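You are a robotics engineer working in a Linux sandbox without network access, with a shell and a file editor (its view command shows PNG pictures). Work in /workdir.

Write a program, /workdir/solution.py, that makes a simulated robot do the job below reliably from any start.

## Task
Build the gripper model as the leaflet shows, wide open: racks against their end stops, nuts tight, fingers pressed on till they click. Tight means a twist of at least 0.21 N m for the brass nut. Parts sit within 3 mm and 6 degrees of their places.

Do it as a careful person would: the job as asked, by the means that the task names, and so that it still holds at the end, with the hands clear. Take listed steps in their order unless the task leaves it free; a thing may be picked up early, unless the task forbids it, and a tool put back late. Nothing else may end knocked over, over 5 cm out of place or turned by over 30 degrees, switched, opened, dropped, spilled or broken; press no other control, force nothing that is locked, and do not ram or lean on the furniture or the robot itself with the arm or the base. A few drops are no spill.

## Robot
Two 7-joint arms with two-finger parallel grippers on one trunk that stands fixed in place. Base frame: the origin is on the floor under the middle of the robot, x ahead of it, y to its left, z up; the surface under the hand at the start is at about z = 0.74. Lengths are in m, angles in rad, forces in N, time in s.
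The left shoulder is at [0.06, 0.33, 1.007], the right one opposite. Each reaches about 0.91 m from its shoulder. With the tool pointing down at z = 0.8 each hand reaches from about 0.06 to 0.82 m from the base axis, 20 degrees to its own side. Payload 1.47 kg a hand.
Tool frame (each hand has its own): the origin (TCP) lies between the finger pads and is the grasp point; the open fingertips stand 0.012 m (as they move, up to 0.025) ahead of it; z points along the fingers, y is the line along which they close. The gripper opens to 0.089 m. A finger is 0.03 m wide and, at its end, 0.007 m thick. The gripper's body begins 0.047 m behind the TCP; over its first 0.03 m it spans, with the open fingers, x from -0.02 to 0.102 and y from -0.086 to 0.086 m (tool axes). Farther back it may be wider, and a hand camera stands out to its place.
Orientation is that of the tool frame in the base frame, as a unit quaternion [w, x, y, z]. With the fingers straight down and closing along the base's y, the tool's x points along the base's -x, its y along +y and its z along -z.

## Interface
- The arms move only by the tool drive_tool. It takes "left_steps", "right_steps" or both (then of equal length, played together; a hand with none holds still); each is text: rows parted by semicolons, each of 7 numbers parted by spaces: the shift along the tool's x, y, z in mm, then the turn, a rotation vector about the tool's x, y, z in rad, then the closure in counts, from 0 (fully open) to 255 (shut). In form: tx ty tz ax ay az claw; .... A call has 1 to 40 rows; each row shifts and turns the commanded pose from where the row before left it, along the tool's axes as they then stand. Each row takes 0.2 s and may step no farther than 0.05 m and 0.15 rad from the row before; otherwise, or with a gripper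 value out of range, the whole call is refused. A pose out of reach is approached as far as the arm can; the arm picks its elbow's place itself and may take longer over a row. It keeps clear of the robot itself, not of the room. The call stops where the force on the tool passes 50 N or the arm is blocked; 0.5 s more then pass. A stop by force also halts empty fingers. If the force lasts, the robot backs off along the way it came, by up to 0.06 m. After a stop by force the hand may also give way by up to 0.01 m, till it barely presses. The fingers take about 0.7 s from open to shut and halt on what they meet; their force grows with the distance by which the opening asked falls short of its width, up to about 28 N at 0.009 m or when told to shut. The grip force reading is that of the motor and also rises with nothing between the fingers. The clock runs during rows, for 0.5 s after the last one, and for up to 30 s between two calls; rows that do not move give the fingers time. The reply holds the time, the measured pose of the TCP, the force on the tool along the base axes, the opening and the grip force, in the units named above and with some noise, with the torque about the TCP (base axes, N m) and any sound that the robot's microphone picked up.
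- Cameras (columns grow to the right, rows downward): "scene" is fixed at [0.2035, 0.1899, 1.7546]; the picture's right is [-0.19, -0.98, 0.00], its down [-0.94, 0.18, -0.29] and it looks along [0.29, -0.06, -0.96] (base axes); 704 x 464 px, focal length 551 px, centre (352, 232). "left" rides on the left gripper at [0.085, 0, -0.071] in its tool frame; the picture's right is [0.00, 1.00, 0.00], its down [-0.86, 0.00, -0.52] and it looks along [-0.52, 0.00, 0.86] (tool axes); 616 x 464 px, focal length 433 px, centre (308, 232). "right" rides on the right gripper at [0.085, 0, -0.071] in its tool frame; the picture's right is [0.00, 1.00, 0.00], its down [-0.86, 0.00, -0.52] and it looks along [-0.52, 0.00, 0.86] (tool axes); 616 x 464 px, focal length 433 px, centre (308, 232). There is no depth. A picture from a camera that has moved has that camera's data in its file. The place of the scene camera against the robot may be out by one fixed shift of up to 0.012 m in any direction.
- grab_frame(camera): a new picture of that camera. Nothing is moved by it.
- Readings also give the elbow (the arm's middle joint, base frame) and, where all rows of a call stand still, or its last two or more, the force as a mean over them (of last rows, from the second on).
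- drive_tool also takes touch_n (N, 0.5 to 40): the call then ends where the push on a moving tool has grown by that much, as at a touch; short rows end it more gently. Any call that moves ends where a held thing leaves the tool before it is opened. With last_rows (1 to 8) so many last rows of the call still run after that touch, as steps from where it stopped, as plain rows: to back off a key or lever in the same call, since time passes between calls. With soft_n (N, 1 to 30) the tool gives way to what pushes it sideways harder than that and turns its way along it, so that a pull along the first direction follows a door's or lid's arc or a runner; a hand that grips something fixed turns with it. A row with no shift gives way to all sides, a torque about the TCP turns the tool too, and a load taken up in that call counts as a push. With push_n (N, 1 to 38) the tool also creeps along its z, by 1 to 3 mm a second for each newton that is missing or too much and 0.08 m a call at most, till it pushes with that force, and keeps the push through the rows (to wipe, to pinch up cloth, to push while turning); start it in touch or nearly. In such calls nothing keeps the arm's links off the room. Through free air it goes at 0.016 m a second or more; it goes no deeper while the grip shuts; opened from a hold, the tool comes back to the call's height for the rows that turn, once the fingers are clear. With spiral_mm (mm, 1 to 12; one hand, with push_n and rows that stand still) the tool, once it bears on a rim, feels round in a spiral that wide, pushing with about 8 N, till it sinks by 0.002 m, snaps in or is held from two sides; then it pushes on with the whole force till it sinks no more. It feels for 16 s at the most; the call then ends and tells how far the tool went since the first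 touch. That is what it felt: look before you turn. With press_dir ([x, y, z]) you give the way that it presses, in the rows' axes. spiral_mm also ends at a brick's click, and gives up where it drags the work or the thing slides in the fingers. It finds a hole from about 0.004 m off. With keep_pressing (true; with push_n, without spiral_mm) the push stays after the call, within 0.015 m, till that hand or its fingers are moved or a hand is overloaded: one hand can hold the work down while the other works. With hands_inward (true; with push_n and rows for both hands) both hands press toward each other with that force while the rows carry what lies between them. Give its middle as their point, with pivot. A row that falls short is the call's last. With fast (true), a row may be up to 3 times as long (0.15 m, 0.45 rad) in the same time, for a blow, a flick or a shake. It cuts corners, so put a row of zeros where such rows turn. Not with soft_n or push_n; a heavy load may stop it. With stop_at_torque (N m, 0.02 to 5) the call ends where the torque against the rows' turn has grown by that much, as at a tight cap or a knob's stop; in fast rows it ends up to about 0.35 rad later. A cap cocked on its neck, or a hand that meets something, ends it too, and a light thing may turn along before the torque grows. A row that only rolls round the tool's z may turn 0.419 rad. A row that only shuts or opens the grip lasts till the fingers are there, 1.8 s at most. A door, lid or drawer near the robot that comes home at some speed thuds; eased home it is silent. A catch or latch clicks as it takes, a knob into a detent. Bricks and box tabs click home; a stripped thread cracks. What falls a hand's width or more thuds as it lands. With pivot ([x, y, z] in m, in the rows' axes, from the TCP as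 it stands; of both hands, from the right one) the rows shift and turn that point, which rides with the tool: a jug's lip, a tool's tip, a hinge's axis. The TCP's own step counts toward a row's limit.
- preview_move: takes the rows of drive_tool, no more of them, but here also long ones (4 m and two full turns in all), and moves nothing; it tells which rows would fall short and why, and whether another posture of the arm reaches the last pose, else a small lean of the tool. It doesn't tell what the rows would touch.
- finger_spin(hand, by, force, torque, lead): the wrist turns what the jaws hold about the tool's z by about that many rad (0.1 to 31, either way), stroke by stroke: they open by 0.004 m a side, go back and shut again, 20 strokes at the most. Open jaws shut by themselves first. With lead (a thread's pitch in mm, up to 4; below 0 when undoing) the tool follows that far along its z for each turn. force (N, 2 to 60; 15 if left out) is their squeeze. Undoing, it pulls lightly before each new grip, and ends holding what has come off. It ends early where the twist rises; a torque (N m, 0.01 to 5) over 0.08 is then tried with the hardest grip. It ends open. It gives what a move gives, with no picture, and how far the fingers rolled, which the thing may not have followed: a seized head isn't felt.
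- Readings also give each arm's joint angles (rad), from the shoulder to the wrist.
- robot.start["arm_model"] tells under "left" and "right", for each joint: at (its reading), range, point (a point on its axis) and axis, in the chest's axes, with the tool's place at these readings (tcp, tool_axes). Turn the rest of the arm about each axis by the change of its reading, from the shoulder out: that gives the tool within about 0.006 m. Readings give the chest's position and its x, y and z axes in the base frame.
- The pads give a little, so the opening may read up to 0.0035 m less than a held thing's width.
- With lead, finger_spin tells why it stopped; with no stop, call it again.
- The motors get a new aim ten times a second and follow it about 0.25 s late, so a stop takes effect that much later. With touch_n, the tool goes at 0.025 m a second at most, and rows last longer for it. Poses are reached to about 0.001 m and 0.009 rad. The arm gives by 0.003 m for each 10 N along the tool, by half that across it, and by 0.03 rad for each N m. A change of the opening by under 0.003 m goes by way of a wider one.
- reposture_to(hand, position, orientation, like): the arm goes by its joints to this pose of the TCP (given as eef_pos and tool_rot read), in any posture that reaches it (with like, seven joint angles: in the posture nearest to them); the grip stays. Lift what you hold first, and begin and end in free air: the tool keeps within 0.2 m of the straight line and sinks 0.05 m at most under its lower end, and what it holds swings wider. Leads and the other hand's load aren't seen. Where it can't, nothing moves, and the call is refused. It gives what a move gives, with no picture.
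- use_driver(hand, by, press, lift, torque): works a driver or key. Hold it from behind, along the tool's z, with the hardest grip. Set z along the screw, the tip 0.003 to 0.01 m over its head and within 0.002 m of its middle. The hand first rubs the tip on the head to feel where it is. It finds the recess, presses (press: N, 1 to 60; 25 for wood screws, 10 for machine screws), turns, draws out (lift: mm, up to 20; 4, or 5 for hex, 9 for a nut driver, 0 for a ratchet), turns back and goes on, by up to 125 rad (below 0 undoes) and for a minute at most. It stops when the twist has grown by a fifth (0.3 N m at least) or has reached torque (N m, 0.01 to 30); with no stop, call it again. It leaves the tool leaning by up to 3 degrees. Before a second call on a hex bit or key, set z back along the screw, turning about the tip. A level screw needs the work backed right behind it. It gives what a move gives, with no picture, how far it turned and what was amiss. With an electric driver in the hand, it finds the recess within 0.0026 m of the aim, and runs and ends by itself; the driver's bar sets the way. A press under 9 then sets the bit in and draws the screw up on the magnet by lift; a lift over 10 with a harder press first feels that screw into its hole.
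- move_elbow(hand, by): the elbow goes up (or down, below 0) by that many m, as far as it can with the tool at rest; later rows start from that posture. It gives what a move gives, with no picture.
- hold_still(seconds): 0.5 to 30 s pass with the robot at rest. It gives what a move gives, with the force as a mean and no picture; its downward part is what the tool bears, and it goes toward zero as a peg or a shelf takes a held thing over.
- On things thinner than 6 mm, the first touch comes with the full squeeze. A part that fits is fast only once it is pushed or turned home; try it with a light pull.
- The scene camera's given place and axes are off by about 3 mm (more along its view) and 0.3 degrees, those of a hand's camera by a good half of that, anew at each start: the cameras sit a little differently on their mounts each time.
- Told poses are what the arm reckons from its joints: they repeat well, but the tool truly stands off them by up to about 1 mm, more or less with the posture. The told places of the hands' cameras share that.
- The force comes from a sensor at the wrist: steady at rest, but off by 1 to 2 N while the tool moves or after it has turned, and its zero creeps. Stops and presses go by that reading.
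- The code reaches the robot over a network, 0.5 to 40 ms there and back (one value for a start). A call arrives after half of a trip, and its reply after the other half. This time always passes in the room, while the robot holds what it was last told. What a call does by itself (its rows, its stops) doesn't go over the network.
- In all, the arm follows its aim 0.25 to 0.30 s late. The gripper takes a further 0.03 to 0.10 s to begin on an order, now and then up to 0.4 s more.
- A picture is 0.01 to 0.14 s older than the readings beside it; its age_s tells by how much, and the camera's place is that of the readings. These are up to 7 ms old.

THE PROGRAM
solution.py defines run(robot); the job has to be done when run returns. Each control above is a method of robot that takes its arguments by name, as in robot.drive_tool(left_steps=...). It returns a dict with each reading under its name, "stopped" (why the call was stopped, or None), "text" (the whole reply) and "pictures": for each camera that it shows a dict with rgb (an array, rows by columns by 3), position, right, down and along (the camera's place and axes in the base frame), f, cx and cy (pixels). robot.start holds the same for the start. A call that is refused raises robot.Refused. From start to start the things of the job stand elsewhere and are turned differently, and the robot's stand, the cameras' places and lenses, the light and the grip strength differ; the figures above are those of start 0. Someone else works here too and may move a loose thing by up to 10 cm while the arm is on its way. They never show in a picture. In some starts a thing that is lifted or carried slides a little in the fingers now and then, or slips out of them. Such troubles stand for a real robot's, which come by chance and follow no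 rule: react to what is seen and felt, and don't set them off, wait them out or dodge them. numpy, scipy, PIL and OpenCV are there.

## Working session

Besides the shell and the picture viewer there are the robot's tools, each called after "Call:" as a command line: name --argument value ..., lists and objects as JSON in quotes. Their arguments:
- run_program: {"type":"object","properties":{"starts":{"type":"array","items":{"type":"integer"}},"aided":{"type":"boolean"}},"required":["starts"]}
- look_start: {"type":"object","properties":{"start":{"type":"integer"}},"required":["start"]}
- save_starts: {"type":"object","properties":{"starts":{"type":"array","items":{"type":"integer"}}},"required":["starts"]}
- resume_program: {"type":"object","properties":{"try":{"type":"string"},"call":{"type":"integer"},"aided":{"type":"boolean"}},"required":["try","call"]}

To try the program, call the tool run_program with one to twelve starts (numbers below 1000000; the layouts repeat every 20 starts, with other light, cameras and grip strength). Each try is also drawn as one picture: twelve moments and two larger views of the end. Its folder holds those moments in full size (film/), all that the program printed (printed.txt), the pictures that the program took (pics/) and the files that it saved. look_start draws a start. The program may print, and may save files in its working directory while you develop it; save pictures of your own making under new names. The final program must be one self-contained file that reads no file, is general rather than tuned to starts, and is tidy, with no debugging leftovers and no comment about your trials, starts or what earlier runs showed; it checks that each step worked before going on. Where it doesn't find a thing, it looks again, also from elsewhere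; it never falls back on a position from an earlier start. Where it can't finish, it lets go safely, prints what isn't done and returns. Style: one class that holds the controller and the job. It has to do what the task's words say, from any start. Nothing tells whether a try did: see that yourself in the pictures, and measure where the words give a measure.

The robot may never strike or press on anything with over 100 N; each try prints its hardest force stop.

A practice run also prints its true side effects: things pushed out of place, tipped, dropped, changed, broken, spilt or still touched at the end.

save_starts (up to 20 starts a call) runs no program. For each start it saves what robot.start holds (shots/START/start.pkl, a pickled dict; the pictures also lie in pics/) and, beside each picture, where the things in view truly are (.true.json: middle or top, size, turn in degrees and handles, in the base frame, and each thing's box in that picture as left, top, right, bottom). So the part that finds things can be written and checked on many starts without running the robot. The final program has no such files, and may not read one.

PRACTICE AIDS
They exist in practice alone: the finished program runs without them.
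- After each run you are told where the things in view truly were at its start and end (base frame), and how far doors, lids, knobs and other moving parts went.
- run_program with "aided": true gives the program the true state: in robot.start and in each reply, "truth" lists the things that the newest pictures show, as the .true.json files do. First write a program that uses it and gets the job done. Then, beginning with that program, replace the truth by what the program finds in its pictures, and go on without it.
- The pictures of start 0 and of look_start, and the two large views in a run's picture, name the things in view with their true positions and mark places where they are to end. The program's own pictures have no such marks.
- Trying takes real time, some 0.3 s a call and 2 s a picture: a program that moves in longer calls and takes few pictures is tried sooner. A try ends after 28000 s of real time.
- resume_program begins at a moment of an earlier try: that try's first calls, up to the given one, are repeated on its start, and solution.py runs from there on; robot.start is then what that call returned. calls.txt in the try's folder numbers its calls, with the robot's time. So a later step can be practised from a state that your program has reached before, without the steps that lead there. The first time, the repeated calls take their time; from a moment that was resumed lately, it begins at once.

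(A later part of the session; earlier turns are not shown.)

Call:
run_program --starts '[45,50,48,43,53]' --aided true

```text
start 45: the program ran to its end; ended at 1020 s after 481 calls; force stops 0; side effects: none; picture: runs/016_start45/film.png
truly, at the start (base frame, m): gripper housing middle [0.307, -0.022, 0.791], turned 70.0 degrees; thrust ring middle [0.248, 0.305, 0.744], turned 125.0 degrees; pinion middle [0.369, -0.22, 0.76], turned 77.0 degrees; cover plate middle [0.508, -0.05, 0.756], turned -2.0 degrees; guide bar middle [0.513, 0.043, 0.76], turned 16.0 degrees; gear rack middle [0.427, 0.268, 0.77], turned 65.0 degrees; finger pad middle [0.564, 0.147, 0.751], turned 153.0 degrees; guide bar middle [0.414, -0.155, 0.76], turned 179.0 degrees; gear rack middle [0.471, -0.297, 0.77], turned -108.0 degrees; finger pad middle [0.56, -0.303, 0.751], turned -12.0 degrees; brass nut middle [0.3, 0.15, 0.759], turned 32.0 degrees; gripper finger middle [0.361, 0.211, 0.777], turned -95.0 degrees; brass nut middle [0.266, -0.273, 0.759], turned 39.0 degrees; gripper finger middle [0.348, -0.344, 0.777], turned -99.0 degrees; gripper kit board middle [0.4, -0.05, 0.746], turned -90.0 degrees; yellow plug middle [0.477, 0.327, 0.746], turned -11.0 degrees
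truly, at the end (base frame, m): gripper housing middle [0.307, -0.022, 0.791], turned 70.0 degrees; pinion middle [0.307, -0.022, 0.814], turned 129.0 degrees; cover plate middle [0.307, -0.021, 0.818], turned 70.0 degrees; guide bar middle [0.267, -0.006, 0.806], turned -110.0 degrees; gear rack middle [0.313, -0.038, 0.816], turned 70.0 degrees; finger pad middle [0.317, 0.004, 0.869], turned -110.0 degrees; guide bar middle [0.348, -0.037, 0.806], turned -111.0 degrees; gear rack middle [0.301, -0.005, 0.816], turned -110.0 degrees; finger pad middle [0.298, -0.048, 0.869], turned 70.0 degrees; brass nut middle [0.348, -0.037, 0.83], turned -120.0 degrees; gripper finger middle [0.322, 0.018, 0.849], turned -110.0 degrees; brass nut middle [0.267, -0.007, 0.83], turned -56.0 degrees; gripper finger middle [0.293, -0.062, 0.849], turned 70.0 degrees; yellow lead middle [0.495, 0.445, 0.742]; yellow plug middle [0.477, 0.327, 0.746], turned -11.0 degrees; yellow plug middle [0.512, 0.327, 0.746], turned -42.0 degrees
28] yaw 168.5 tilt 0.0
[929] slot [1.13 1.   1.1  0.8 ] 4 True [np.float64(-0.0), np.float64(-1.0), np.float64(0.0), np.float64(1.0)]
[929] direct right [-0. -0. 15.] 14 16 lean 0 to [298.1  -47.3  858.13] yaw -110.6 tilt 0.3
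[934] pre [0.3 0.2] 0.62
[937] gripped 14.3 of 14 off [-0.    0.51 -0.23] [0.  0.  0.2]
[942] hold [-0.15  0.39  0.01] 0.45 free [-0.77  0.39  1.  ] [-0.    2.57  0.06] 0.51
[942] track [ 0.6  -0.34  0.16] [307.12 -21.29 797.87] yaw 69.9 tilt 0.2 0.66
[942] measure finger [-41.52   0.3   26.04] yaw 0.1 tilt 0.0 0.75
[944] hold [-0.3  -0.32  0.01] 0.42 free [-0.89 -0.31  1.14] [-0.    2.88  0.01] 0.55
[944] track [-0.1  -0.05 -0.21] [307.19 -21.38 798.08] yaw 69.9 tilt 0.2 0.65
[944] measure finger [-41.45   0.37  26.04] yaw 0.2 tilt 0.0 0.77
[949] sink 8 [ 0.41  0.76 13.86] [-0.3 -0.4  0.3] [-0.02, -0.01, 0.0] []
[952] hold [0.27 0.01 0.01] 0.41 free [-0.39 -0.01  1.19] [-0.    2.86  0.03] 0.51
[952] track [0.09 0.08 0.11] [307.13 -21.28 797.97] yaw 70.0 tilt 0.2 0.62
[952] measure finger [-40.96   0.26  26.04] yaw -0.0 tilt 0.0 0.81
[957] sink 8 [ 0.08  0.23 -0.64] [ 0.  -0.3  0.6] [-0.02, 0.0, 0.01] []
[959] pushed 3.323520426947163 -0.9319172984930956 []
[962] track [ 0.01  0.18 -0.1 ] [307.18 -21.1  798.07] yaw 69.9 tilt 0.2 0.59
[962] measure pad [-28.23   0.75  60.05] yaw 0.7 tilt 0.0 0.63
[962] DONE pad True
[978] inspect left pad 0.67 0.71 [564.59 147.79 740.2 ] yaw 152.2 tilt 0.0
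[988] slot [1.11 0.99 0.95 0.8 ] 4 True [np.float64(0.0), np.float64(-1.0), np.float64(-0.0), np.float64(1.0)]
[988] direct left [-0. -0. 15.] 14 16 lean 0 to [316.87   5.51 857.96] yaw -110.1 tilt 0.2
[996] pre [0.1 0.2] 0.58
[1000] gripped 13.9 of 14 off [-0.22 -0.15  0.05] [0.  0.2 0.1]
[1005] hold [0.87 0.32 0.01] 0.43 free [-0.36  0.29  1.38] [-0.   -1.44 -0.01] 0.65
[1005] track [1.23 0.   0.11] [308.34 -21.53 797.96] yaw 69.3 tilt 0.2 0.52
[1005] measure finger [41.74 -0.17 26.03] yaw -180.0 tilt 0.0 0.65
[1007] hold [ 0.22 -0.06  0.01] 0.42 free [-1.57 -0.12  1.51] [ 0.   -1.54  0.05] 0.62
[1007] track [-0.23  0.14  0.1 ] [308.07 -21.59 797.86] yaw 69.4 tilt 0.2 0.5
[1007] measure finger [41.85 -0.24 26.03] yaw -179.9 tilt 0.0 0.66
[1012] sink 8 [0.53 0.17 0.34] [0.1 0.3 0.5] [0.05, 0.03, -0.01] []
[1013] pushed 0.6083350255527835 -0.9130523790309022 []
[1016] track [ 0.1  -0.17  0.05] [308.23 -21.46 797.81] yaw 69.3 tilt 0.2 0.47
[1016] measure pad [27.1   0.06 60.03] yaw -180.0 tilt 0.0 0.54
[1016] DONE pad True
The gripper model is built.

start 50: the program ran to its end; ended at 1027 s after 480 calls; force stops 0; side effects: none; picture: runs/016_start50/film.png
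truly, at the start (base frame, m): gripper housing middle [0.359, 0.108, 0.79], turned -2.0 degrees; thrust ring middle [0.281, 0.261, 0.744], turned 89.0 degrees; pinion middle [0.564, -0.013, 0.76], turned 50.0 degrees; cover plate middle [0.504, 0.215, 0.756], turned -93.0 degrees; guide bar middle [0.587, 0.31, 0.76], turned -66.0 degrees; gear rack middle [0.553, 0.414, 0.77], turned 6.0 degrees; finger pad middle [0.319, 0.325, 0.763], turned -33.0 degrees; guide bar middle [0.565, -0.219, 0.76], turned -62.0 degrees; gear rack middle [0.488, -0.11, 0.77], turned 87.0 degrees; finger pad middle [0.372, -0.076, 0.763], turned -179.0 degrees; brass nut middle [0.383, 0.395, 0.759], turned -139.0 degrees; gripper finger middle [0.45, 0.417, 0.777], turned 167.0 degrees; brass nut middle [0.396, -0.12, 0.759], turned 155.0 degrees; gripper finger middle [0.457, -0.193, 0.777], turned 19.0 degrees; gripper kit board middle [0.45, 0.1, 0.746], turned -90.0 degrees; yellow plug middle [0.527, 0.477, 0.746], turned -11.0 degrees
truly, at the end (base frame, m): gripper housing middle [0.359, 0.108, 0.79], turned -2.0 degrees; pinion middle [0.359, 0.108, 0.813], turned 87.0 degrees; cover plate middle [0.358, 0.108, 0.817], turned 178.0 degrees; guide bar middle [0.357, 0.065, 0.805], turned -2.0 degrees; gear rack middle [0.372, 0.119, 0.815], turned 178.0 degrees; finger pad middle [0.385, 0.107, 0.868], turned -2.0 degrees; guide bar middle [0.36, 0.152, 0.805], turned -2.0 degrees; gear rack middle [0.345, 0.098, 0.814], turned -2.0 degrees; finger pad middle [0.33, 0.11, 0.867], turned 178.0 degrees; brass nut middle [0.36, 0.152, 0.829], turned 54.0 degrees; gripper finger middle [0.4, 0.106, 0.848], turned 178.0 degrees; brass nut middle [0.357, 0.065, 0.829], turned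 54.0 degrees; gripper finger middle [0.316, 0.111, 0.847], turned -2.0 degrees; yellow plug middle [0.527, 0.477, 0.746], turned -11.0 degrees; yellow plug middle [0.562, 0.477, 0.746], turned -42.0 degrees; yellow lead middle [0.545, 0.595, 0.742]
0] pre [0.1 0.3] 0.63
[944] gripped 14.0 of 14 off [-0.58 -0.3  -0.07] [ 0.  -0.2  0. ]
[948] hold [-0.48 -0.    0.01] 0.49 free [-1.17 -0.    0.81] [ 0.    1.41 -0.03] 0.54
[948] track [-0.54 -0.7  -0.31] [359.04 108.58 796.87] yaw 177.8 tilt 1.1 0.58
[948] measure finger [-42.73   0.7   26.03] yaw 0.2 tilt 0.0 0.69
[950] hold [-0.05  0.    0.01] 0.44 free [-0.3   0.    0.88] [ 0.    3.06 -0.1 ] 0.58
[950] track [-0.03 -0.04 -0.05] [359.08 108.6  796.92] yaw 177.8 tilt 1.2 0.58
[950] measure finger [-42.66   0.78  26.03] yaw 0.2 tilt 0.0 0.71
[955] sink 8 [ 0.28  0.58 13.83] [-0.7  0.   0.2] [0.01, 0.01, -0.01] []
[957] hold [0.11 0.   0.01] 0.42 free [-0.01 -0.    0.78] [ 0.    3.29 -0.07] 0.59
[957] track [-0.01  0.04 -0.11] [359.04 108.62 797.03] yaw 177.8 tilt 1.2 0.56
[957] measure finger [-42.73   0.8   26.03] yaw 0.6 tilt 0.0 0.74
[963] sink 8 [ 0.1  -0.13 13.  ] [0.  0.3 1.1] [0.04, 0.03, 0.02] []
[965] spiral [ 0.2   0.57 -1.  ] stopped in row 3 (left hand): it sank and bears again, or is held from two sides; the commanded pose is now the measured one
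[967] sink 8 [ 0.  -0.4 -1. ] [-0.3  0.6  1. ] [0.04, 0.0, 0.0] []
[968] pushed 0.48916841226575486 -1.0011185356878949 []
[971] track [0.13 0.03 0.16] [359.01 108.5  796.86] yaw 177.7 tilt 1.2 0.53
[971] measure pad [-28.23   1.12  60.04] yaw -0.0 tilt 0.0 0.67
[971] DONE pad True
[985] inspect right pad 0.68 0.68 [371.99 -76.61 752.16] yaw 0.9 tilt 0.0
[995] slot [1.1  1.   1.06 0.8 ] 4 True [np.float64(-0.0), np.float64(-1.0), np.float64(0.0), np.float64(1.0)]
[995] direct right [0. 0. 3.] 14 16 lean 0 to [329.7  109.63 856.26] yaw -2.3 tilt 1.2
[1002] pre [0.  0.5] 0.6
[1006] gripped 14.0 of 14 off [0.43 0.28 1.6 ] [ 0.1 -0.1 -0.3]
[1010] hold [0.23 0.   0.01] 0.37 free [-0.71  0.    1.52] [0.   2.07 0.  ] 0.51
[1010] track [-0.64 -0.32  0.39] [358.68 107.87 796.46] yaw 178.0 tilt 1.2 0.55
[1010] measure finger [41.52 -0.8  25.99] yaw -179.8 tilt 0.0 0.68
[1011] hold [-0.54  0.    0.01] 0.45 free [-1.74 -0.    1.3 ] [-0.    0.38  0.05] 0.54
[1011] track [-0.24 -0.01  0.08] [358.67 107.64 796.37] yaw 178.0 tilt 1.2 0.53
[1011] measure finger [41.56 -0.82 26.  ] yaw -179.8 tilt 0.0 0.67
[1018] sink 8 [0.12 0.36 0.19] [ 0.1 -0.5  0.9] [0.0, 0.03, 0.0] []
[1020] pushed 1.1801884660261284 -0.773197953265505 []
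[1022] track [ 0.21  0.26 -0.18] [358.94 107.84 796.56] yaw 178.1 tilt 1.2 0.48
[1022] measure pad [27.53 -1.2  60.  ] yaw -179.5 tilt 0.0 0.56
[1022] DONE pad True
The gripper model is built.

start 48: the program ran to its end; ended at 696 s after 412 calls; force stops 0; side effects: none; picture: runs/016_start48/film.png
truly, at the start (base frame, m): gripper housing middle [0.475, 0.15, 0.791], turned -90.0 degrees; thrust ring middle [0.344, 0.124, 0.751], turned 90.0 degrees; pinion middle [0.377, -0.09, 0.76], turned 88.0 degrees; cover plate middle [0.62, 0.078, 0.756], turned -125.0 degrees; guide bar middle [0.665, 0.319, 0.748], turned 92.0 degrees; gear rack middle [0.597, 0.369, 0.77], turned -57.0 degrees; finger pad middle [0.378, 0.26, 0.763], turned -50.0 degrees; guide bar middle [0.646, -0.147, 0.76], turned 157.0 degrees; gear rack middle [0.538, -0.06, 0.77], turned 87.0 degrees; finger pad middle [0.637, 0.233, 0.763], turned 148.0 degrees; brass nut middle [0.356, 0.416, 0.759], turned 63.0 degrees; gripper finger middle [0.456, 0.39, 0.777], turned -52.0 degrees; brass nut middle [0.353, -0.189, 0.747], turned 157.0 degrees; gripper finger middle [0.493, -0.153, 0.777], turned 152.0 degrees; gripper kit board middle [0.5, 0.15, 0.746], turned -90.0 degrees; yellow plug middle [0.577, 0.527, 0.746], turned -11.0 degrees
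truly, at the end (base frame, m): gripper housing middle [0.475, 0.15, 0.791], turned -90.0 degrees; pinion middle [0.475, 0.15, 0.814], turned 146.0 degrees; cover plate middle [0.62, 0.078, 0.756], turned -125.0 degrees; guide bar middle [0.665, 0.319, 0.748], turned 92.0 degrees; gear rack middle [0.597, 0.369, 0.77], turned -57.0 degrees; finger pad middle [0.378, 0.26, 0.763], turned -50.0 degrees; guide bar middle [0.431, 0.151, 0.806], turned -90.0 degrees; gear rack middle [0.538, -0.06, 0.77], turned 87.0 degrees; finger pad middle [0.637, 0.233, 0.763], turned 148.0 degrees; brass nut middle [0.356, 0.416, 0.759], turned 63.0 degrees; gripper finger middle [0.456, 0.39, 0.777], turned -52.0 degrees; brass nut middle [0.353, -0.189, 0.747], turned 157.0 degrees; gripper finger middle [0.493, -0.153, 0.777], turned 152.0 degrees; yellow plug middle [0.577, 0.527, 0.746], turned -11.0 degrees; yellow plug middle [0.612, 0.527, 0.746], turned -42.0 degrees
54
[373] inspect left finger 0.61 0.79 [456.25 390.41 751.02] yaw -52.0 tilt 0.0
[382] inspect left nut 0.6 0.78 [356.64 416.84 751.72] yaw 2.6 tilt 0.0
[382] stock [('cover', 0.86), ('finger', 0.77), ('nut', 0.72), ('pad', 0.69), ('bar', 0.69), ('pad', 0.68), ('rack', 0.63), ('rack', 0.63), ('finger', 0.79), ('nut', 0.78)] missing []
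[391] inspect left bar 0.69 0.82 [665.52 320.05 740.21] yaw 91.6 tilt 0.0
Trying again: there is no good grip on the bar.
[420] housing [474.42 151.15 798.  ] yaw 89.9 tilt 0.0 0.7 0.51
[453] inspect left rack 0.61 0.64 [585.85 409.93 752.17] yaw -57.7 tilt 0.0
[462] inspect left nut 0.49 0.36 [604.48 530.8  754.42] yaw 89.8 tilt 90.0
[469] inspect left nut 0.48 0.34 [569.11 530.73 754.41] yaw 89.8 tilt 90.0
[476] inspect left nut 0.31 0.78 [356.51 416.65 751.45] yaw 3.2 tilt 0.0
[476] stock [('cover', 0.81), ('finger', 0.75), ('nut', 0.72), ('rack', 0.71), ('pad', 0.68), ('bar', 0.66), ('finger', 0.66), ('pad', 0.63), ('rack', 0.64), ('nut', 0.78)] missing []
[485] inspect left bar 0.66 0.82 [665.73 319.98 740.45] yaw 91.6 tilt 0.0
Trying again: there is no good grip on the bar.
[513] housing [474.54 150.7  798.  ] yaw 89.8 tilt 0.0 0.62 0.51
[513] stock [('cover', 0.88), ('finger', 0.75), ('nut', 0.72), ('rack', 0.66), ('rack', 0.66), ('bar', 0.66), ('finger', 0.65), ('pad', 0.65), ('pad', 0.65), ('nut', 0.64)] missing []
[538] inspect left bar 0.66 0.79 [665.54 320.06 740.36] yaw 91.6 tilt 0.0
Trying again: there is no good grip on the bar.
[567] housing [474.53 150.85 798.  ] yaw 89.7 tilt 0.0 0.61 0.5
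[567] stock [('cover', 0.84), ('finger', 0.76), ('nut', 0.71), ('rack', 0.69), ('bar', 0.68), ('pad', 0.67), ('nut', 0.64), ('pad', 0.64), ('finger', 0.64), ('rack', 0.63)] missing []
[598] inspect left bar 0.68 0.82 [665.39 319.73 740.46] yaw 91.6 tilt 0.0
Trying again: there is no good grip on the bar.
[626] housing [474.16 150.3  798.  ] yaw 89.9 tilt 0.0 0.67 0.52
[658] inspect left rack 0.62 0.58 [585.79 410.18 751.95] yaw -57.7 tilt 0.1
[677] inspect right rack 0.61 0.52 [523.75 -99.3  752.22] yaw 87.0 tilt 0.0
[677] stock [('cover', 0.85), ('finger', 0.75), ('nut', 0.71), ('bar', 0.7), ('pad', 0.68), ('pad', 0.67), ('finger', 0.66), ('nut', 0.63), ('rack', 0.58), ('rack', 0.52)] missing []
[691] inspect left bar 0.7 0.84 [665.49 320.04 740.21] yaw 91.6 tilt 0.1
Trying again: there is no good grip on the bar.
Stopped: the bar could not be fitted. Not fitted: bar, rack, rack, cover, nut, nut, finger, finger, pad, pad.

start 43: the program ran to its end; ended at 1474 s after 771 calls; force stops 0; side effects: none; picture: runs/016_start43/film.png
truly, at the start (base frame, m): gripper housing middle [0.338, 0.076, 0.791], turned 90.0 degrees; thrust ring middle [0.216, 0.357, 0.744], turned 28.0 degrees; pinion middle [0.303, -0.173, 0.76], turned -35.0 degrees; cover plate middle [0.525, 0.017, 0.756], turned -28.0 degrees; guide bar middle [0.471, 0.241, 0.76], turned -151.0 degrees; gear rack middle [0.422, 0.358, 0.77], turned 85.0 degrees; finger pad middle [0.221, 0.076, 0.747], turned 19.0 degrees; guide bar middle [0.548, -0.231, 0.76], turned 3.0 degrees; gear rack middle [0.428, -0.149, 0.77], turned -79.0 degrees; finger pad middle [0.218, -0.046, 0.751], turned 58.0 degrees; brass nut middle [0.302, 0.39, 0.747], turned -154.0 degrees; gripper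 finger middle [0.345, 0.25, 0.777], turned 99.0 degrees; brass nut middle [0.238, -0.218, 0.75], turned 104.0 degrees; gripper finger middle [0.366, -0.257, 0.777], turned 21.0 degrees; gripper kit board middle [0.4, 0.05, 0.746], turned -90.0 degrees; gripper leaflet middle [0.711, 0.063, 0.873], turned -88.0 degrees
truly, at the end (base frame, m): gripper housing middle [0.338, 0.076, 0.791], turned 90.0 degrees; pinion middle [0.338, 0.076, 0.814], turned 89.0 degrees; cover plate middle [0.338, 0.077, 0.818], turned 90.0 degrees; guide bar middle [0.382, 0.076, 0.806], turned 90.0 degrees; gear rack middle [0.349, 0.063, 0.816], turned 90.0 degrees; finger pad middle [0.339, 0.104, 0.869], turned -91.0 degrees; guide bar middle [0.294, 0.077, 0.806], turned 90.0 degrees; gear rack middle [0.327, 0.09, 0.816], turned -90.0 degrees; finger pad middle [0.337, 0.049, 0.869], turned 90.0 degrees; brass nut middle [0.294, 0.077, 0.83], turned 86.0 degrees; gripper finger middle [0.337, 0.034, 0.849], turned 90.0 degrees; brass nut middle [0.381, 0.076, 0.83], turned -6.0 degrees; gripper finger middle [0.339, 0.119, 0.849], turned -91.0 degrees; yellow plug middle [0.477, 0.427, 0.746], turned -11.0 degrees; yellow lead middle [0.495, 0.545, 0.742]; yellow plug middle [0.512, 0.427, 0.746], turned -42.0 degrees
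-0.4 -0.5  1.2]
Trying again: the left hand fell short of its goal.
[1353] housing [338.43  76.54 798.  ] yaw 89.8 tilt 0.0 0.27 0.55
[1353] stock [] missing []
[1362] hold [ 0.88  0.22 -0.01] 0.67 free [0.83 0.2  0.06] [-0.01 -0.86  0.24] 0.72
[1365] set down [ 0.11 -0.44  1.72] [0.  0.2 0.5]
[1378] inspect left pad 0.72 0.72 [436.99 239.   759.09] yaw -148.4 tilt 90.0
[1383] slot [0.29 0.8  0.8  0.8 ] 3 True [np.float64(0.0), np.float64(-0.0), np.float64(-0.0), np.float64(0.0)]
[1386] regrip left [ 2.83  0.   13.83] 22 16 lean 45 to [431.23 249.65 752.  ] yaw -160.0 tilt 0.0
[1391] pre [0.4 0.2] 0.82
[1395] gripped 22.1 of 22 off [ 0.99 -0.49 -1.13] [-1.   0.6  4.8]
[1405] hold [ 1.73 -0.14  0.01] 0.6 free [ 1.28 -0.11  0.62] [-0.    0.26  0.03] 0.58
[1408] set down [-0.39  0.11  0.82] [ 0.   0.1 -0.3]
[1422] inspect left pad 0.72 0.67 [430.66 249.38 751.68] yaw -160.2 tilt 0.0
[1434] slot [1.1  0.96 1.1  0.8 ] 4 True [np.float64(-0.0), np.float64(-1.0), np.float64(0.0), np.float64(1.0)]
[1434] direct left [0. 0. 3.] 14 16 lean 0 to [338.76 104.76 858.4 ] yaw -90.3 tilt 0.2
[1441] pre [0.1 0.3] 0.67
[1445] gripped 14.1 of 14 off [0.69 0.09 0.18] [-0.2  0.  -0.1]
[1450] hold [-0.63  0.    0.  ] 0.64 free [-0.58  0.    0.01] [ 0.    0.33 -0.05] 0.66
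[1450] track [-0.3   0.38  0.47] [338.31  76.11 798.  ] yaw 89.8 tilt 0.2 0.61
[1450] measure finger [42.1  -0.37 26.02] yaw 179.7 tilt 0.0 0.78
[1451] hold [-0.25  0.   -0.01] 0.61 free [ 0.19 -0.   -0.36] [ 0.    0.47 -0.01] 0.61
[1451] track [-0.09  0.06  0.1 ] [338.22  76.06 797.9 ] yaw 89.8 tilt 0.1 0.6
[1451] measure finger [42.2  -0.39 26.02] yaw 179.6 tilt 0.0 0.78
[1456] sink 8 [ 0.75 -0.56 14.26] [-0.4  0.1  1.2] [0.01, 0.04, 0.0] []
[1458] hold [-0.48  0.   -0.01] 0.58 free [-0.11  0.   -0.35] [ 0.    0.3  -0.03] 0.6
[1458] track [-0.17  0.13  0.05] [338.04  75.93 797.85] yaw 89.8 tilt 0.1 0.57
[1458] measure finger [42.29 -0.57 26.03] yaw 179.4 tilt 0.0 0.76
[1462] sink 8 [-0.3  -0.3  14.21] [-0.4  0.   0.8] [0.02, 0.02, 0.0] []
[1465] spiral [-0.8  -1.1  -0.69] stopped in row 3 (left hand): it sank and bears again, or is held from two sides; the commanded pose is now the measured one
[1466] sink 8 [ 0.4  -0.1  -0.69] [-0.3  0.5  0.3] [-0.03, 0.01, 0.0] []
[1468] pushed 1.8963070045535797 -0.9981491308474753 []
[1471] track [-0.04  0.05  0.17] [338.    75.88 797.68] yaw 89.7 tilt 0.1 0.55
[1471] measure pad [27.35 -0.44 60.03] yaw 179.2 tilt 0.0 0.61
[1471] DONE pad True
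The gripper model is built.

start 53: the program ran to its end; ended at 1075 s after 478 calls; force stops 0; side effects: none; picture: runs/016_start53/film.png
truly, at the start (base frame, m): gripper housing middle [0.412, 0.073, 0.791], turned -45.0 degrees; thrust ring middle [0.587, 0.354, 0.756], turned -130.0 degrees; pinion middle [0.373, -0.161, 0.76], turned 86.0 degrees; cover plate middle [0.597, 0.103, 0.756], turned 161.0 degrees; guide bar middle [0.641, 0.239, 0.76], turned -61.0 degrees; gear rack middle [0.529, 0.261, 0.77], turned -132.0 degrees; finger pad middle [0.404, 0.261, 0.763], turned 68.0 degrees; guide bar middle [0.632, -0.09, 0.76], turned 67.0 degrees; gear rack middle [0.538, -0.16, 0.77], turned 87.0 degrees; finger pad middle [0.356, -0.297, 0.747], turned 107.0 degrees; brass nut middle [0.388, 0.367, 0.759], turned 30.0 degrees; gripper finger middle [0.517, 0.413, 0.751], turned -52.0 degrees; brass nut middle [0.465, -0.135, 0.759], turned 138.0 degrees; gripper finger middle [0.484, -0.211, 0.777], turned 95.0 degrees; gripper kit board middle [0.5, 0.05, 0.746], turned -90.0 degrees; yellow plug middle [0.577, 0.427, 0.746], turned -11.0 degrees
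truly, at the end (base frame, m): gripper housing middle [0.412, 0.073, 0.791], turned -45.0 degrees; pinion middle [0.412, 0.073, 0.814], turned 104.0 degrees; cover plate middle [0.412, 0.073, 0.818], turned 135.0 degrees; guide bar middle [0.443, 0.103, 0.806], turned -45.0 degrees; gear rack middle [0.429, 0.072, 0.816], turned 135.0 degrees; finger pad middle [0.432, 0.054, 0.869], turned -45.0 degrees; guide bar middle [0.381, 0.042, 0.806], turned 135.0 degrees; gear rack middle [0.395, 0.075, 0.816], turned -46.0 degrees; finger pad middle [0.393, 0.093, 0.869], turned 134.0 degrees; brass nut middle [0.381, 0.042, 0.83], turned -136.0 degrees; gripper finger middle [0.442, 0.043, 0.849], turned 135.0 degrees; brass nut middle [0.443, 0.104, 0.83], turned 40.0 degrees; gripper finger middle [0.383, 0.104, 0.849], turned -45.0 degrees; yellow plug middle [0.577, 0.427, 0.746], turned -11.0 degrees; yellow lead middle [0.595, 0.544, 0.742]; yellow plug middle [0.612, 0.427, 0.746], turned -42.0 degrees
[-0.17  0.02 -0.11] [411.6   73.22 797.98] yaw 134.9 tilt 0.2 0.61
[941] measure finger [-42.64   0.7   26.03] yaw 0.2 tilt 0.1 0.73
[945] sink 8 [ 0.94  0.22 13.89] [0.  0.4 0.4] [0.01, 0.04, -0.01] []
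[947] hold [ 0.35 -0.    0.  ] 0.64 free [ 0.99 -0.   -0.19] [ 0.    2.89 -0.01] 0.58
[947] track [-0.04  0.32 -0.07] [411.4   73.48 798.05] yaw 134.9 tilt 0.2 0.61
[947] measure finger [-42.69   0.7   26.03] yaw 0.2 tilt 0.1 0.75
[953] sink 8 [-0.34 -0.12 13.43] [0.5 0.1 0.2] [-0.01, 0.0, 0.0] []
[971] spiral [-0.74  1.18 -1.27] None
[972] sink 8 [-0.1   0.8  -1.37] [-0.1 -0.5  0.2] [0.0, 0.0, 0.01] []
[974] pushed 2.0528819973297137 -0.2835443924396207 []
[977] track [ 0.17 -0.23  0.02] [411.44  73.19 798.04] yaw 134.9 tilt 0.2 0.6
[977] measure pad [-27.84   0.53  60.05] yaw -0.1 tilt 0.1 0.77
[977] DONE pad True
[991] inspect right pad 0.74 0.74 [ 354.37 -286.11  747.37] yaw 110.2 tilt 90.0
[998] slot [0.45 0.8  0.8  0.8 ] 3 True [np.float64(0.0), np.float64(0.0), np.float64(-0.0), np.float64(-0.0)]
[1002] regrip right [ 2.83  0.   13.83] 22 16 lean 45 to [ 424.02 -209.73  752.  ] yaw 120.0 tilt 0.0
[1007] pre [0.2 0.1] 0.77
[1011] gripped 21.9 of 22 off [ 0.87  0.35 -0.49] [-0.2 -0.3  0.1]
[1017] hold [-1.04  0.52 -0.  ] 0.63 free [-0.97  0.52 -0.15] [-0.01 -0.48  0.28] 0.66
[1020] set down [0.25 0.6  0.93] [-0.1  0.   0.3]
[1033] inspect right pad 0.74 0.71 [ 423.69 -209.03  752.24] yaw 120.0 tilt 0.0
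[1046] slot [1.06 1.   1.11 0.8 ] 4 True [np.float64(-0.0), np.float64(-1.0), np.float64(0.0), np.float64(1.0)]
[1046] direct right [0. 0. 3.] 14 16 lean 0 to [391.71  93.29 858.01] yaw 134.9 tilt 0.2
[1050] pre [0.1 0. ] 0.67
[1054] gripped 13.9 of 14 off [ 0.12 -0.92  0.08] [ 0.2 -0.3  0. ]
[1058] hold [-0.51  0.   -0.  ] 0.63 free [-0.6  0.   0. ] [ 0.   -0.3  -0.04] 0.64
[1058] track [ 0.19  0.74 -0.06] [412.1   72.81 798.1 ] yaw 134.8 tilt 0.2 0.58
[1058] measure finger [41.65 -0.8  26.03] yaw 179.6 tilt 0.0 0.72
[1060] hold [0.18 0.   0.  ] 0.61 free [ 0.02 -0.    0.14] [-0.   -0.15  0.02] 0.61
[1060] track [0.02 0.04 0.09] [412.14  72.8  798.01] yaw 134.8 tilt 0.3 0.58
[1060] measure finger [41.76 -0.8  26.03] yaw 179.5 tilt 0.0 0.73
[1065] sink 8 [ 0.62 -0.03 -0.91] [-0.6  0.2  1.1] [-0.02, 0.0, 0.0] []
[1067] pushed 1.6885085164253189 -1.3407175898611254 []
[1070] track [-0.11  0.15  0.41] [412.16  72.61 797.59] yaw 134.9 tilt 0.3 0.52
[1070] measure pad [27.7  -0.4  60.04] yaw 179.4 tilt 0.0 0.6
[1070] DONE pad True
The gripper model is built.
```

```bash
cd /workdir && cp solution.py dev/sol_016.py && for s in 45 50 48 43 53; do echo "== $s"; grep -n "Trying\|Stopped\|spiral\|regrip" runs/016_start$s/printed.txt | cut -c1-170; done; grep -v "track\|hold \|pre " runs/016_start45/printed.txt | cut -c1-200 | head -90
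```

```text
== 45
80:[393] spiral [-0.72 -0.21 -0.2 ] stopped in row 3 (right hand): it sank and bears again, or is held from two sides; the commanded pose is now the measured one
115:Trying again: the nut has moved.
== 50
42:[250] spiral [-0.92  0.51  2.52] stopped in row 3 (left hand): it sank and bears again, or is held from two sides; the commanded pose is now the measured one
86:[397] regrip left [0.  0.  6.5] 48 16 lean 0 to [464.79 259.48 760.  ] yaw 126.3 tilt 180.0
92:[430] regrip left [0.  0.  6.5] 48 16 lean 0 to [464.79 259.48 760.  ] yaw 126.3 tilt 180.0
106:[483] spiral [ 0.19  0.88 -0.73] stopped in row 3 (left hand): it sank and bears again, or is held from two sides; the commanded pose is now the measured one
184:[965] spiral [ 0.2   0.57 -1.  ] stopped in row 3 (left hand): it sank and bears again, or is held from two sides; the commanded pose is now the measured one
== 48
12:[165] regrip left [-8.88 -5.13 10.72] 22 16 lean 17 to [515.19 310.79 752.  ] yaw 160.0 tilt 0.0
54:Trying again: there is no good grip on the bar.
60:Trying again: there is no good grip on the bar.
68:Trying again: there is no good grip on the bar.
72:Trying again: there is no good grip on the bar.
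76:Trying again: there is no good grip on the bar.
82:Trying again: there is no good grip on the bar.
83:Stopped: the bar could not be fitted. Not fitted: bar, rack, rack, cover, nut, nut, finger, finger, pad, pad.
== 43
26:Trying again: the fingers did not close well on the pinion.
71:Trying again: the left hand was stopped in row 1 (left hand): the held thing left the tool; the commanded pose is now the measured one.
85:[543] spiral [ 0.63 -1.33  9.24] None
90:[557] spiral [-1.83  2.25 -0.5 ] stopped in row 3 (left hand): it sank and bears again, or is held from two sides; the commanded pose is now the measured one
105:[614] spiral [ 0.71  0.82 -0.48] None
127:Trying again: the left hand was stopped in row 13 (left hand): the held thing left the tool; the commanded pose is now the measured one.
147:[930] regrip right [-3.63 -3.63 -0.89] 29 16 lean 60 to [ 367.12 -144.2   766.59] yaw 35.0 tilt 90.0
153:[964] regrip right [-7.08 -1.9  12.7 ] 29 16 lean 30 to [ 446.46 -170.34  752.  ] yaw 160.0 tilt 0.0
218:[1312] regrip left [ 2.83  0.   13.83] 22 16 lean 45 to [431.23 249.65 752.  ] yaw -160.0 tilt 0.0
221:Trying again: the left hand fell short of its goal.
228:[1386] regrip left [ 2.83  0.   13.83] 22 16 lean 45 to [431.23 249.65 752.  ] yaw -160.0 tilt 0.0
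249:[1465] spiral [-0.8  -1.1  -0.69] stopped in row 3 (left hand): it sank and bears again, or is held from two sides; the commanded pose is now the measured one
== 53
42:[253] spiral [-0.43 -0.22  0.77] stopped in row 3 (right hand): it sank and bears again, or is held from two sides; the commanded pose is now the measured one
56:[307] spiral [-0.71 -0.01  0.13] stopped in row 3 (left hand): it sank and bears again, or is held from two sides; the commanded pose is now the measured one
83:[399] spiral [-0.27  0.07  0.76] stopped in row 3 (right hand): it sank and bears again, or is held from two sides; the commanded pose is now the measured one
131:[804] regrip left [-0.    2.13 13.7 ] 42 16 lean 30 to [499.63 310.18 752.  ] yaw -140.0 tilt 0.0
180:[971] spiral [-0.74  1.18 -1.27] None
188:[1002] regrip right [ 2.83  0.   13.83] 22 16 lean 45 to [ 424.02 -209.73  752.  ] yaw 120.0 tilt 0.0
[20] board [399.55 -49.55 752.  ] yaw -0.0 tilt 0.0 0.78 0.49
[43] edge -196 leaflet [602.  14. 740.] yaw 0.0 tilt 0.0 0.91
[43] housing [307.37 -20.48 798.  ] yaw 69.7 tilt 0.0 0.79 0.48
[62] calibrated right [307.2  -21.77 797.81] yaw 70.0 tilt 0.1 [ 0.1  -0.61 -0.77 -0.11  0.32 -0.17] [0.73, 0.64, 0.68, 0.6, 0.55]
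[88] calibrated left [307.98 -21.59 797.77] yaw 69.4 tilt 0.2 [ 0.1   0.44  0.55  0.15 -0.02  0.37] [0.67, 0.63, 0.61, 0.54, 0.53]
[128] inspect left ring 0.72 0.74 [249.03 304.73 740.34] yaw -7.2 tilt 0.0
[139] inspect right pad 0.62 0.63 [ 562.06 -291.91  750.59] yaw -12.1 tilt 90.0
[152] inspect left pad 0.61 0.71 [564.53 147.89 739.99] yaw 152.4 tilt 0.0
[152] stock [('cover', 0.84), ('bar', 0.78), ('pinion', 0.75), ('bar', 0.75), ('finger', 0.71), ('finger', 0.67), ('rack', 0.66), ('nut', 0.66), ('rack', 0.65), ('nut', 0.65), ('ring', 0.74), ('pad', 
[161] inspect left ring 0.74 0.73 [249.08 304.83 740.22] yaw -4.5 tilt 0.0
[161] direct left [-0.   0.   1.5] 22 16 lean 0 to [307.98 -21.59 797.77] yaw -80.6 tilt 0.2
[172] gripped 21.8 of 22 off [ 0.41 -0.33  0.33] [0.  0.2 0.2]
[185] sink 8 [-0.11 -0.16  0.85] [1.  0.7 0.4] [-0.04, 0.02, 0.0] []
[188] measure ring [-0.05  0.31  0.  ] yaw -1.0 tilt 0.0 0.65
[188] DONE ring True
[200] inspect right pinion 0.75 0.74 [ 369.51 -219.5   752.1 ] yaw 17.4 tilt 0.0
[200] direct right [0.  0.  1.5] 40.4 16 lean 0 to [307.71 -21.54 805.27] yaw 66.8 tilt 0.1
[213] gripped 40.5 of 40.4 off [0.5  0.57 0.19] [ 0.  -0.1 -0.3]
[223] sink 8 [-0.14 -0.19  0.78] [-0.1  0.  -0.2] [-0.02, 0.01, 0.0] []
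[226] measure pinion [-0.1  -0.44  8.01] yaw -2.9 tilt 0.0 0.56
[226] DONE pinion True
[240] inspect left bar 0.78 0.85 [513.53  43.78 752.03] yaw 16.0 tilt 0.0
[240] direct left [0.  0.  5.5] 20 16 lean 0 to [265.82  -6.4  797.86] yaw -110.0 tilt 0.1
[251] gripped 20.1 of 20 off [ 1.02  0.28 -0.31] [-0.3  0.2  0. ]
[266] sink 8 [-0.38 -0.16  0.44] [0.4 0.4 1.4] [-0.04, 0.05, 0.01] []
[269] measure bar [ 0.39 44.    0.01] yaw -0.1 tilt 0.0 0.8
[269] DONE bar True
[282] inspect right bar 0.75 0.84 [ 414.08 -154.76  752.47] yaw -1.0 tilt 0.0
[282] direct right [0.  0.  5.5] 20 16 lean 0 to [348.46 -37.2  797.44] yaw 69.3 tilt 0.2
[294] gripped 20.1 of 20 off [ 0.85 -0.31  0.35] [ 0.1  0.5 -0.2]
[307] sink 8 [-0.5   0.02  1.73] [ 0.2 -0.6  0.7] [0.05, 0.0, 0.01] []
[310] measure bar [ -0.07 -43.15   0.  ] yaw -179.9 tilt 0.0 0.89
[310] DONE bar True
[323] inspect left rack 0.66 0.69 [399.09 236.77 751.87] yaw 64.2 tilt 0.1
[323] direct left [ 0.  0. 16.] 18 16 lean 0 to [288.49 -71.08 798.72] yaw 69.9 tilt 0.2
[334] gripped 18.0 of 18 off [ 0.8   0.21 -0.52] [-0.5 -0.2 -0.1]
[346] sink 8 [-0.2  -0.57  0.42] [ 0.1 -0.7  0.8] [0.11, -0.03, -0.03] []
[348] pushed 0.058197300666909216 -0.3514791930088629 []
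[350] measure rack [-53.45   0.23   0.03] yaw 0.1 tilt 0.0 0.68
[350] DONE rack True
[364] inspect right rack 0.65 0.69 [ 493.81 -262.65  752.19] yaw -108.1 tilt 0.1
[364] direct right [ 0.  0. 16.] 18 16 lean 0 to [326.46  27.81 797.66] yaw -110.7 tilt 0.2
[373] gripped 18.0 of 18 off [-0.11  0.05 -0.1 ] [-0.2  0.2  0.1]
[383] sink 8 [0.88 1.09 9.8 ] [0.2 0.1 0.6] [0.0, 0.04, 0.0] []
[393] spiral [-0.72 -0.21 -0.2 ] stopped in row 3 (right hand): it sank and bears again, or is held from two sides; the commanded pose is now the measured one
[394] sink 8 [ 0.5  1.  -0.3] [-0.2  0.   0.2] [-0.01, -0.06, 0.0] []
[396] pushed 0.12804121455913767 -0.5038332576042694 []
[398] measure rack [53.21  0.12  0.01] yaw -179.8 tilt 0.0 0.67
[398] DONE rack True
[407] inspect right cover 0.84 0.86 [507.91 -49.71 751.57] yaw 88.3 tilt 0.1
[407] direct right [0.  0.  1.5] 48 16 lean 0 to [307.69 -21.62 813.91] yaw 159.9 tilt 0.2
[416] gripped 47.9 of 48 off [ 0.4   1.47 -0.48] [ 0.2 -0.2  0. ]
[428] sink 8 [-0.19  0.38  0.24] [-0.5 -0.2  0.3] [-0.01, -0.03, 0.0] []
[431] measure cover [ 0.14  0.28 16.01] yaw 89.9 tilt 0.0 0.79
[431] DONE cover True
[442] inspect right nut 0.66 0.79 [ 266.3  -272.59  752.39] yaw 9.7 tilt 0.0
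[442] direct right [0. 0. 2.] 29 16 lean 0 to [265.84  -6.34 822.35] yaw 40.0 tilt 0.1
[451] gripped 28.9 of 29 off [ 0.23 -0.51  0.17] [-0.4  0.1 -0.1]
[461] sink 4 [ 0.11 -0.63  6.48] [0.4 0.3 0.5] [-0.06, 0.04, -0.01] []
[523] spin [-0.29 -1.53  2.98] [-0.1  0.3  0.3] ['fingers rolled: 18.675', 'strokes: 7']
[592] spin [-0.59 -1.23 -0.12] [0.3 0.  0.3] ['fingers rolled: 14.521', 'strokes: 7', 'stopped: the twist at the wrist rose to the torque asked for']
[594] measure nut [-0.59 43.94 24.  ] yaw -4.6 tilt 0.0 0.68
[594] DONE nut True
[608] inspect left nut 0.65 0.78 [300.68 150.43 752.33] yaw 1.2 tilt 0.0
[608] direct left [-0.  0.  2.] 29 16 lean 0 to [348.4  -36.27 821.59] yaw -20.0 tilt 0.1
Trying again: the nut has moved.
[641] housing [306.92 -21.48 798.  ] yaw 69.8 tilt 0.0 0.3 0.51
[660] inspect left pad 0.57 0.67 [569.53 157.53 751.05] yaw -28.0 tilt 90.0
[660] stock [('finger', 0.73), ('finger', 0.67), ('nut', 0.64), ('pad', 0.63), ('pad', 0.67)] missing []
[669] inspect left nut 0.64 0.76 [286.43 237.58 751.51] yaw 1.2 tilt 0.0
[669] direct left [-0.  0.  2.] 29 16 lean 0 to [348.4  -36.27 821.59] yaw -20.0 tilt 0.1
[678] gripped 28.9 of 29 off [0.1  0.36 0.13] [0.  0.1 0.3]
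[689] sink 4 [-0.11 -0.14  5.86] [-0.2 -0.1 -0.2] [0.02, -0.01, -0.02] []
[753] spin [-0.41  1.26  1.16] [ 2.2 -3.4 -3.2] ['fingers rolled: 18.5', 'strokes: 7']
[820] spin [ 0.49  0.66 -1.44] [ 1.1 -1.5 -1.3] ['fingers rolled: 14.626', 'strokes: 7', 'stopped: the twist at the wrist rose to the torque asked for']
[823] measure nut [ -0.25 -43.49  24.  ] yaw 172.5 tilt 0.0 0.71
[823] DONE nut True
[836] inspect right finger 0.73 0.83 [ 348.62 -343.63  752.3 ] yaw -98.7 tilt 0.0
[836] direct right [-3.  0.  3.] 22 16 lean 0 to [293.17 -61.2  824.15] yaw 69.4 tilt 0.2
[849] gripped 22.1 of 22 off [-0.29 -0.22 -0.18] [0.4 0.  0.1]
[856] measure rack [-52.59   0.02   0.03] yaw -0.8 tilt 0.0 0.63
[858] measure rack [-52.5   -0.12   0.03] yaw -0.6 tilt 0.0 0.62
[864] sink 8 [ 0.44  0.78 -0.43] [ 0.6 -0.1  0.8] [-0.06, 0.0, 0.01] ['heard: snap']
[867] measure finger [-41.68   0.04  26.04] yaw -0.1 tilt 0.0 0.66
[867] DONE finger True
[884] inspect left finger 0.67 0.79 [361.75 211.59 751.98] yaw -95.4 tilt 0.0
[884] direct left [-3.  0.  3.] 22 16 lean 0 to [322.38  19.08 824.16] yaw -110.0 tilt 0.1
[893] gripped 22.1 of 22 off [-0.3  -0.22  0.77] [ 0.2 -0.2  0. ]
[896] measure rack [52.78 -0.09  0.02] yaw 180.0 tilt 0.0 0.68
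[898] measure rack [52.76 -0.07  0.02] yaw 180.0 tilt 0.0 0.66
```

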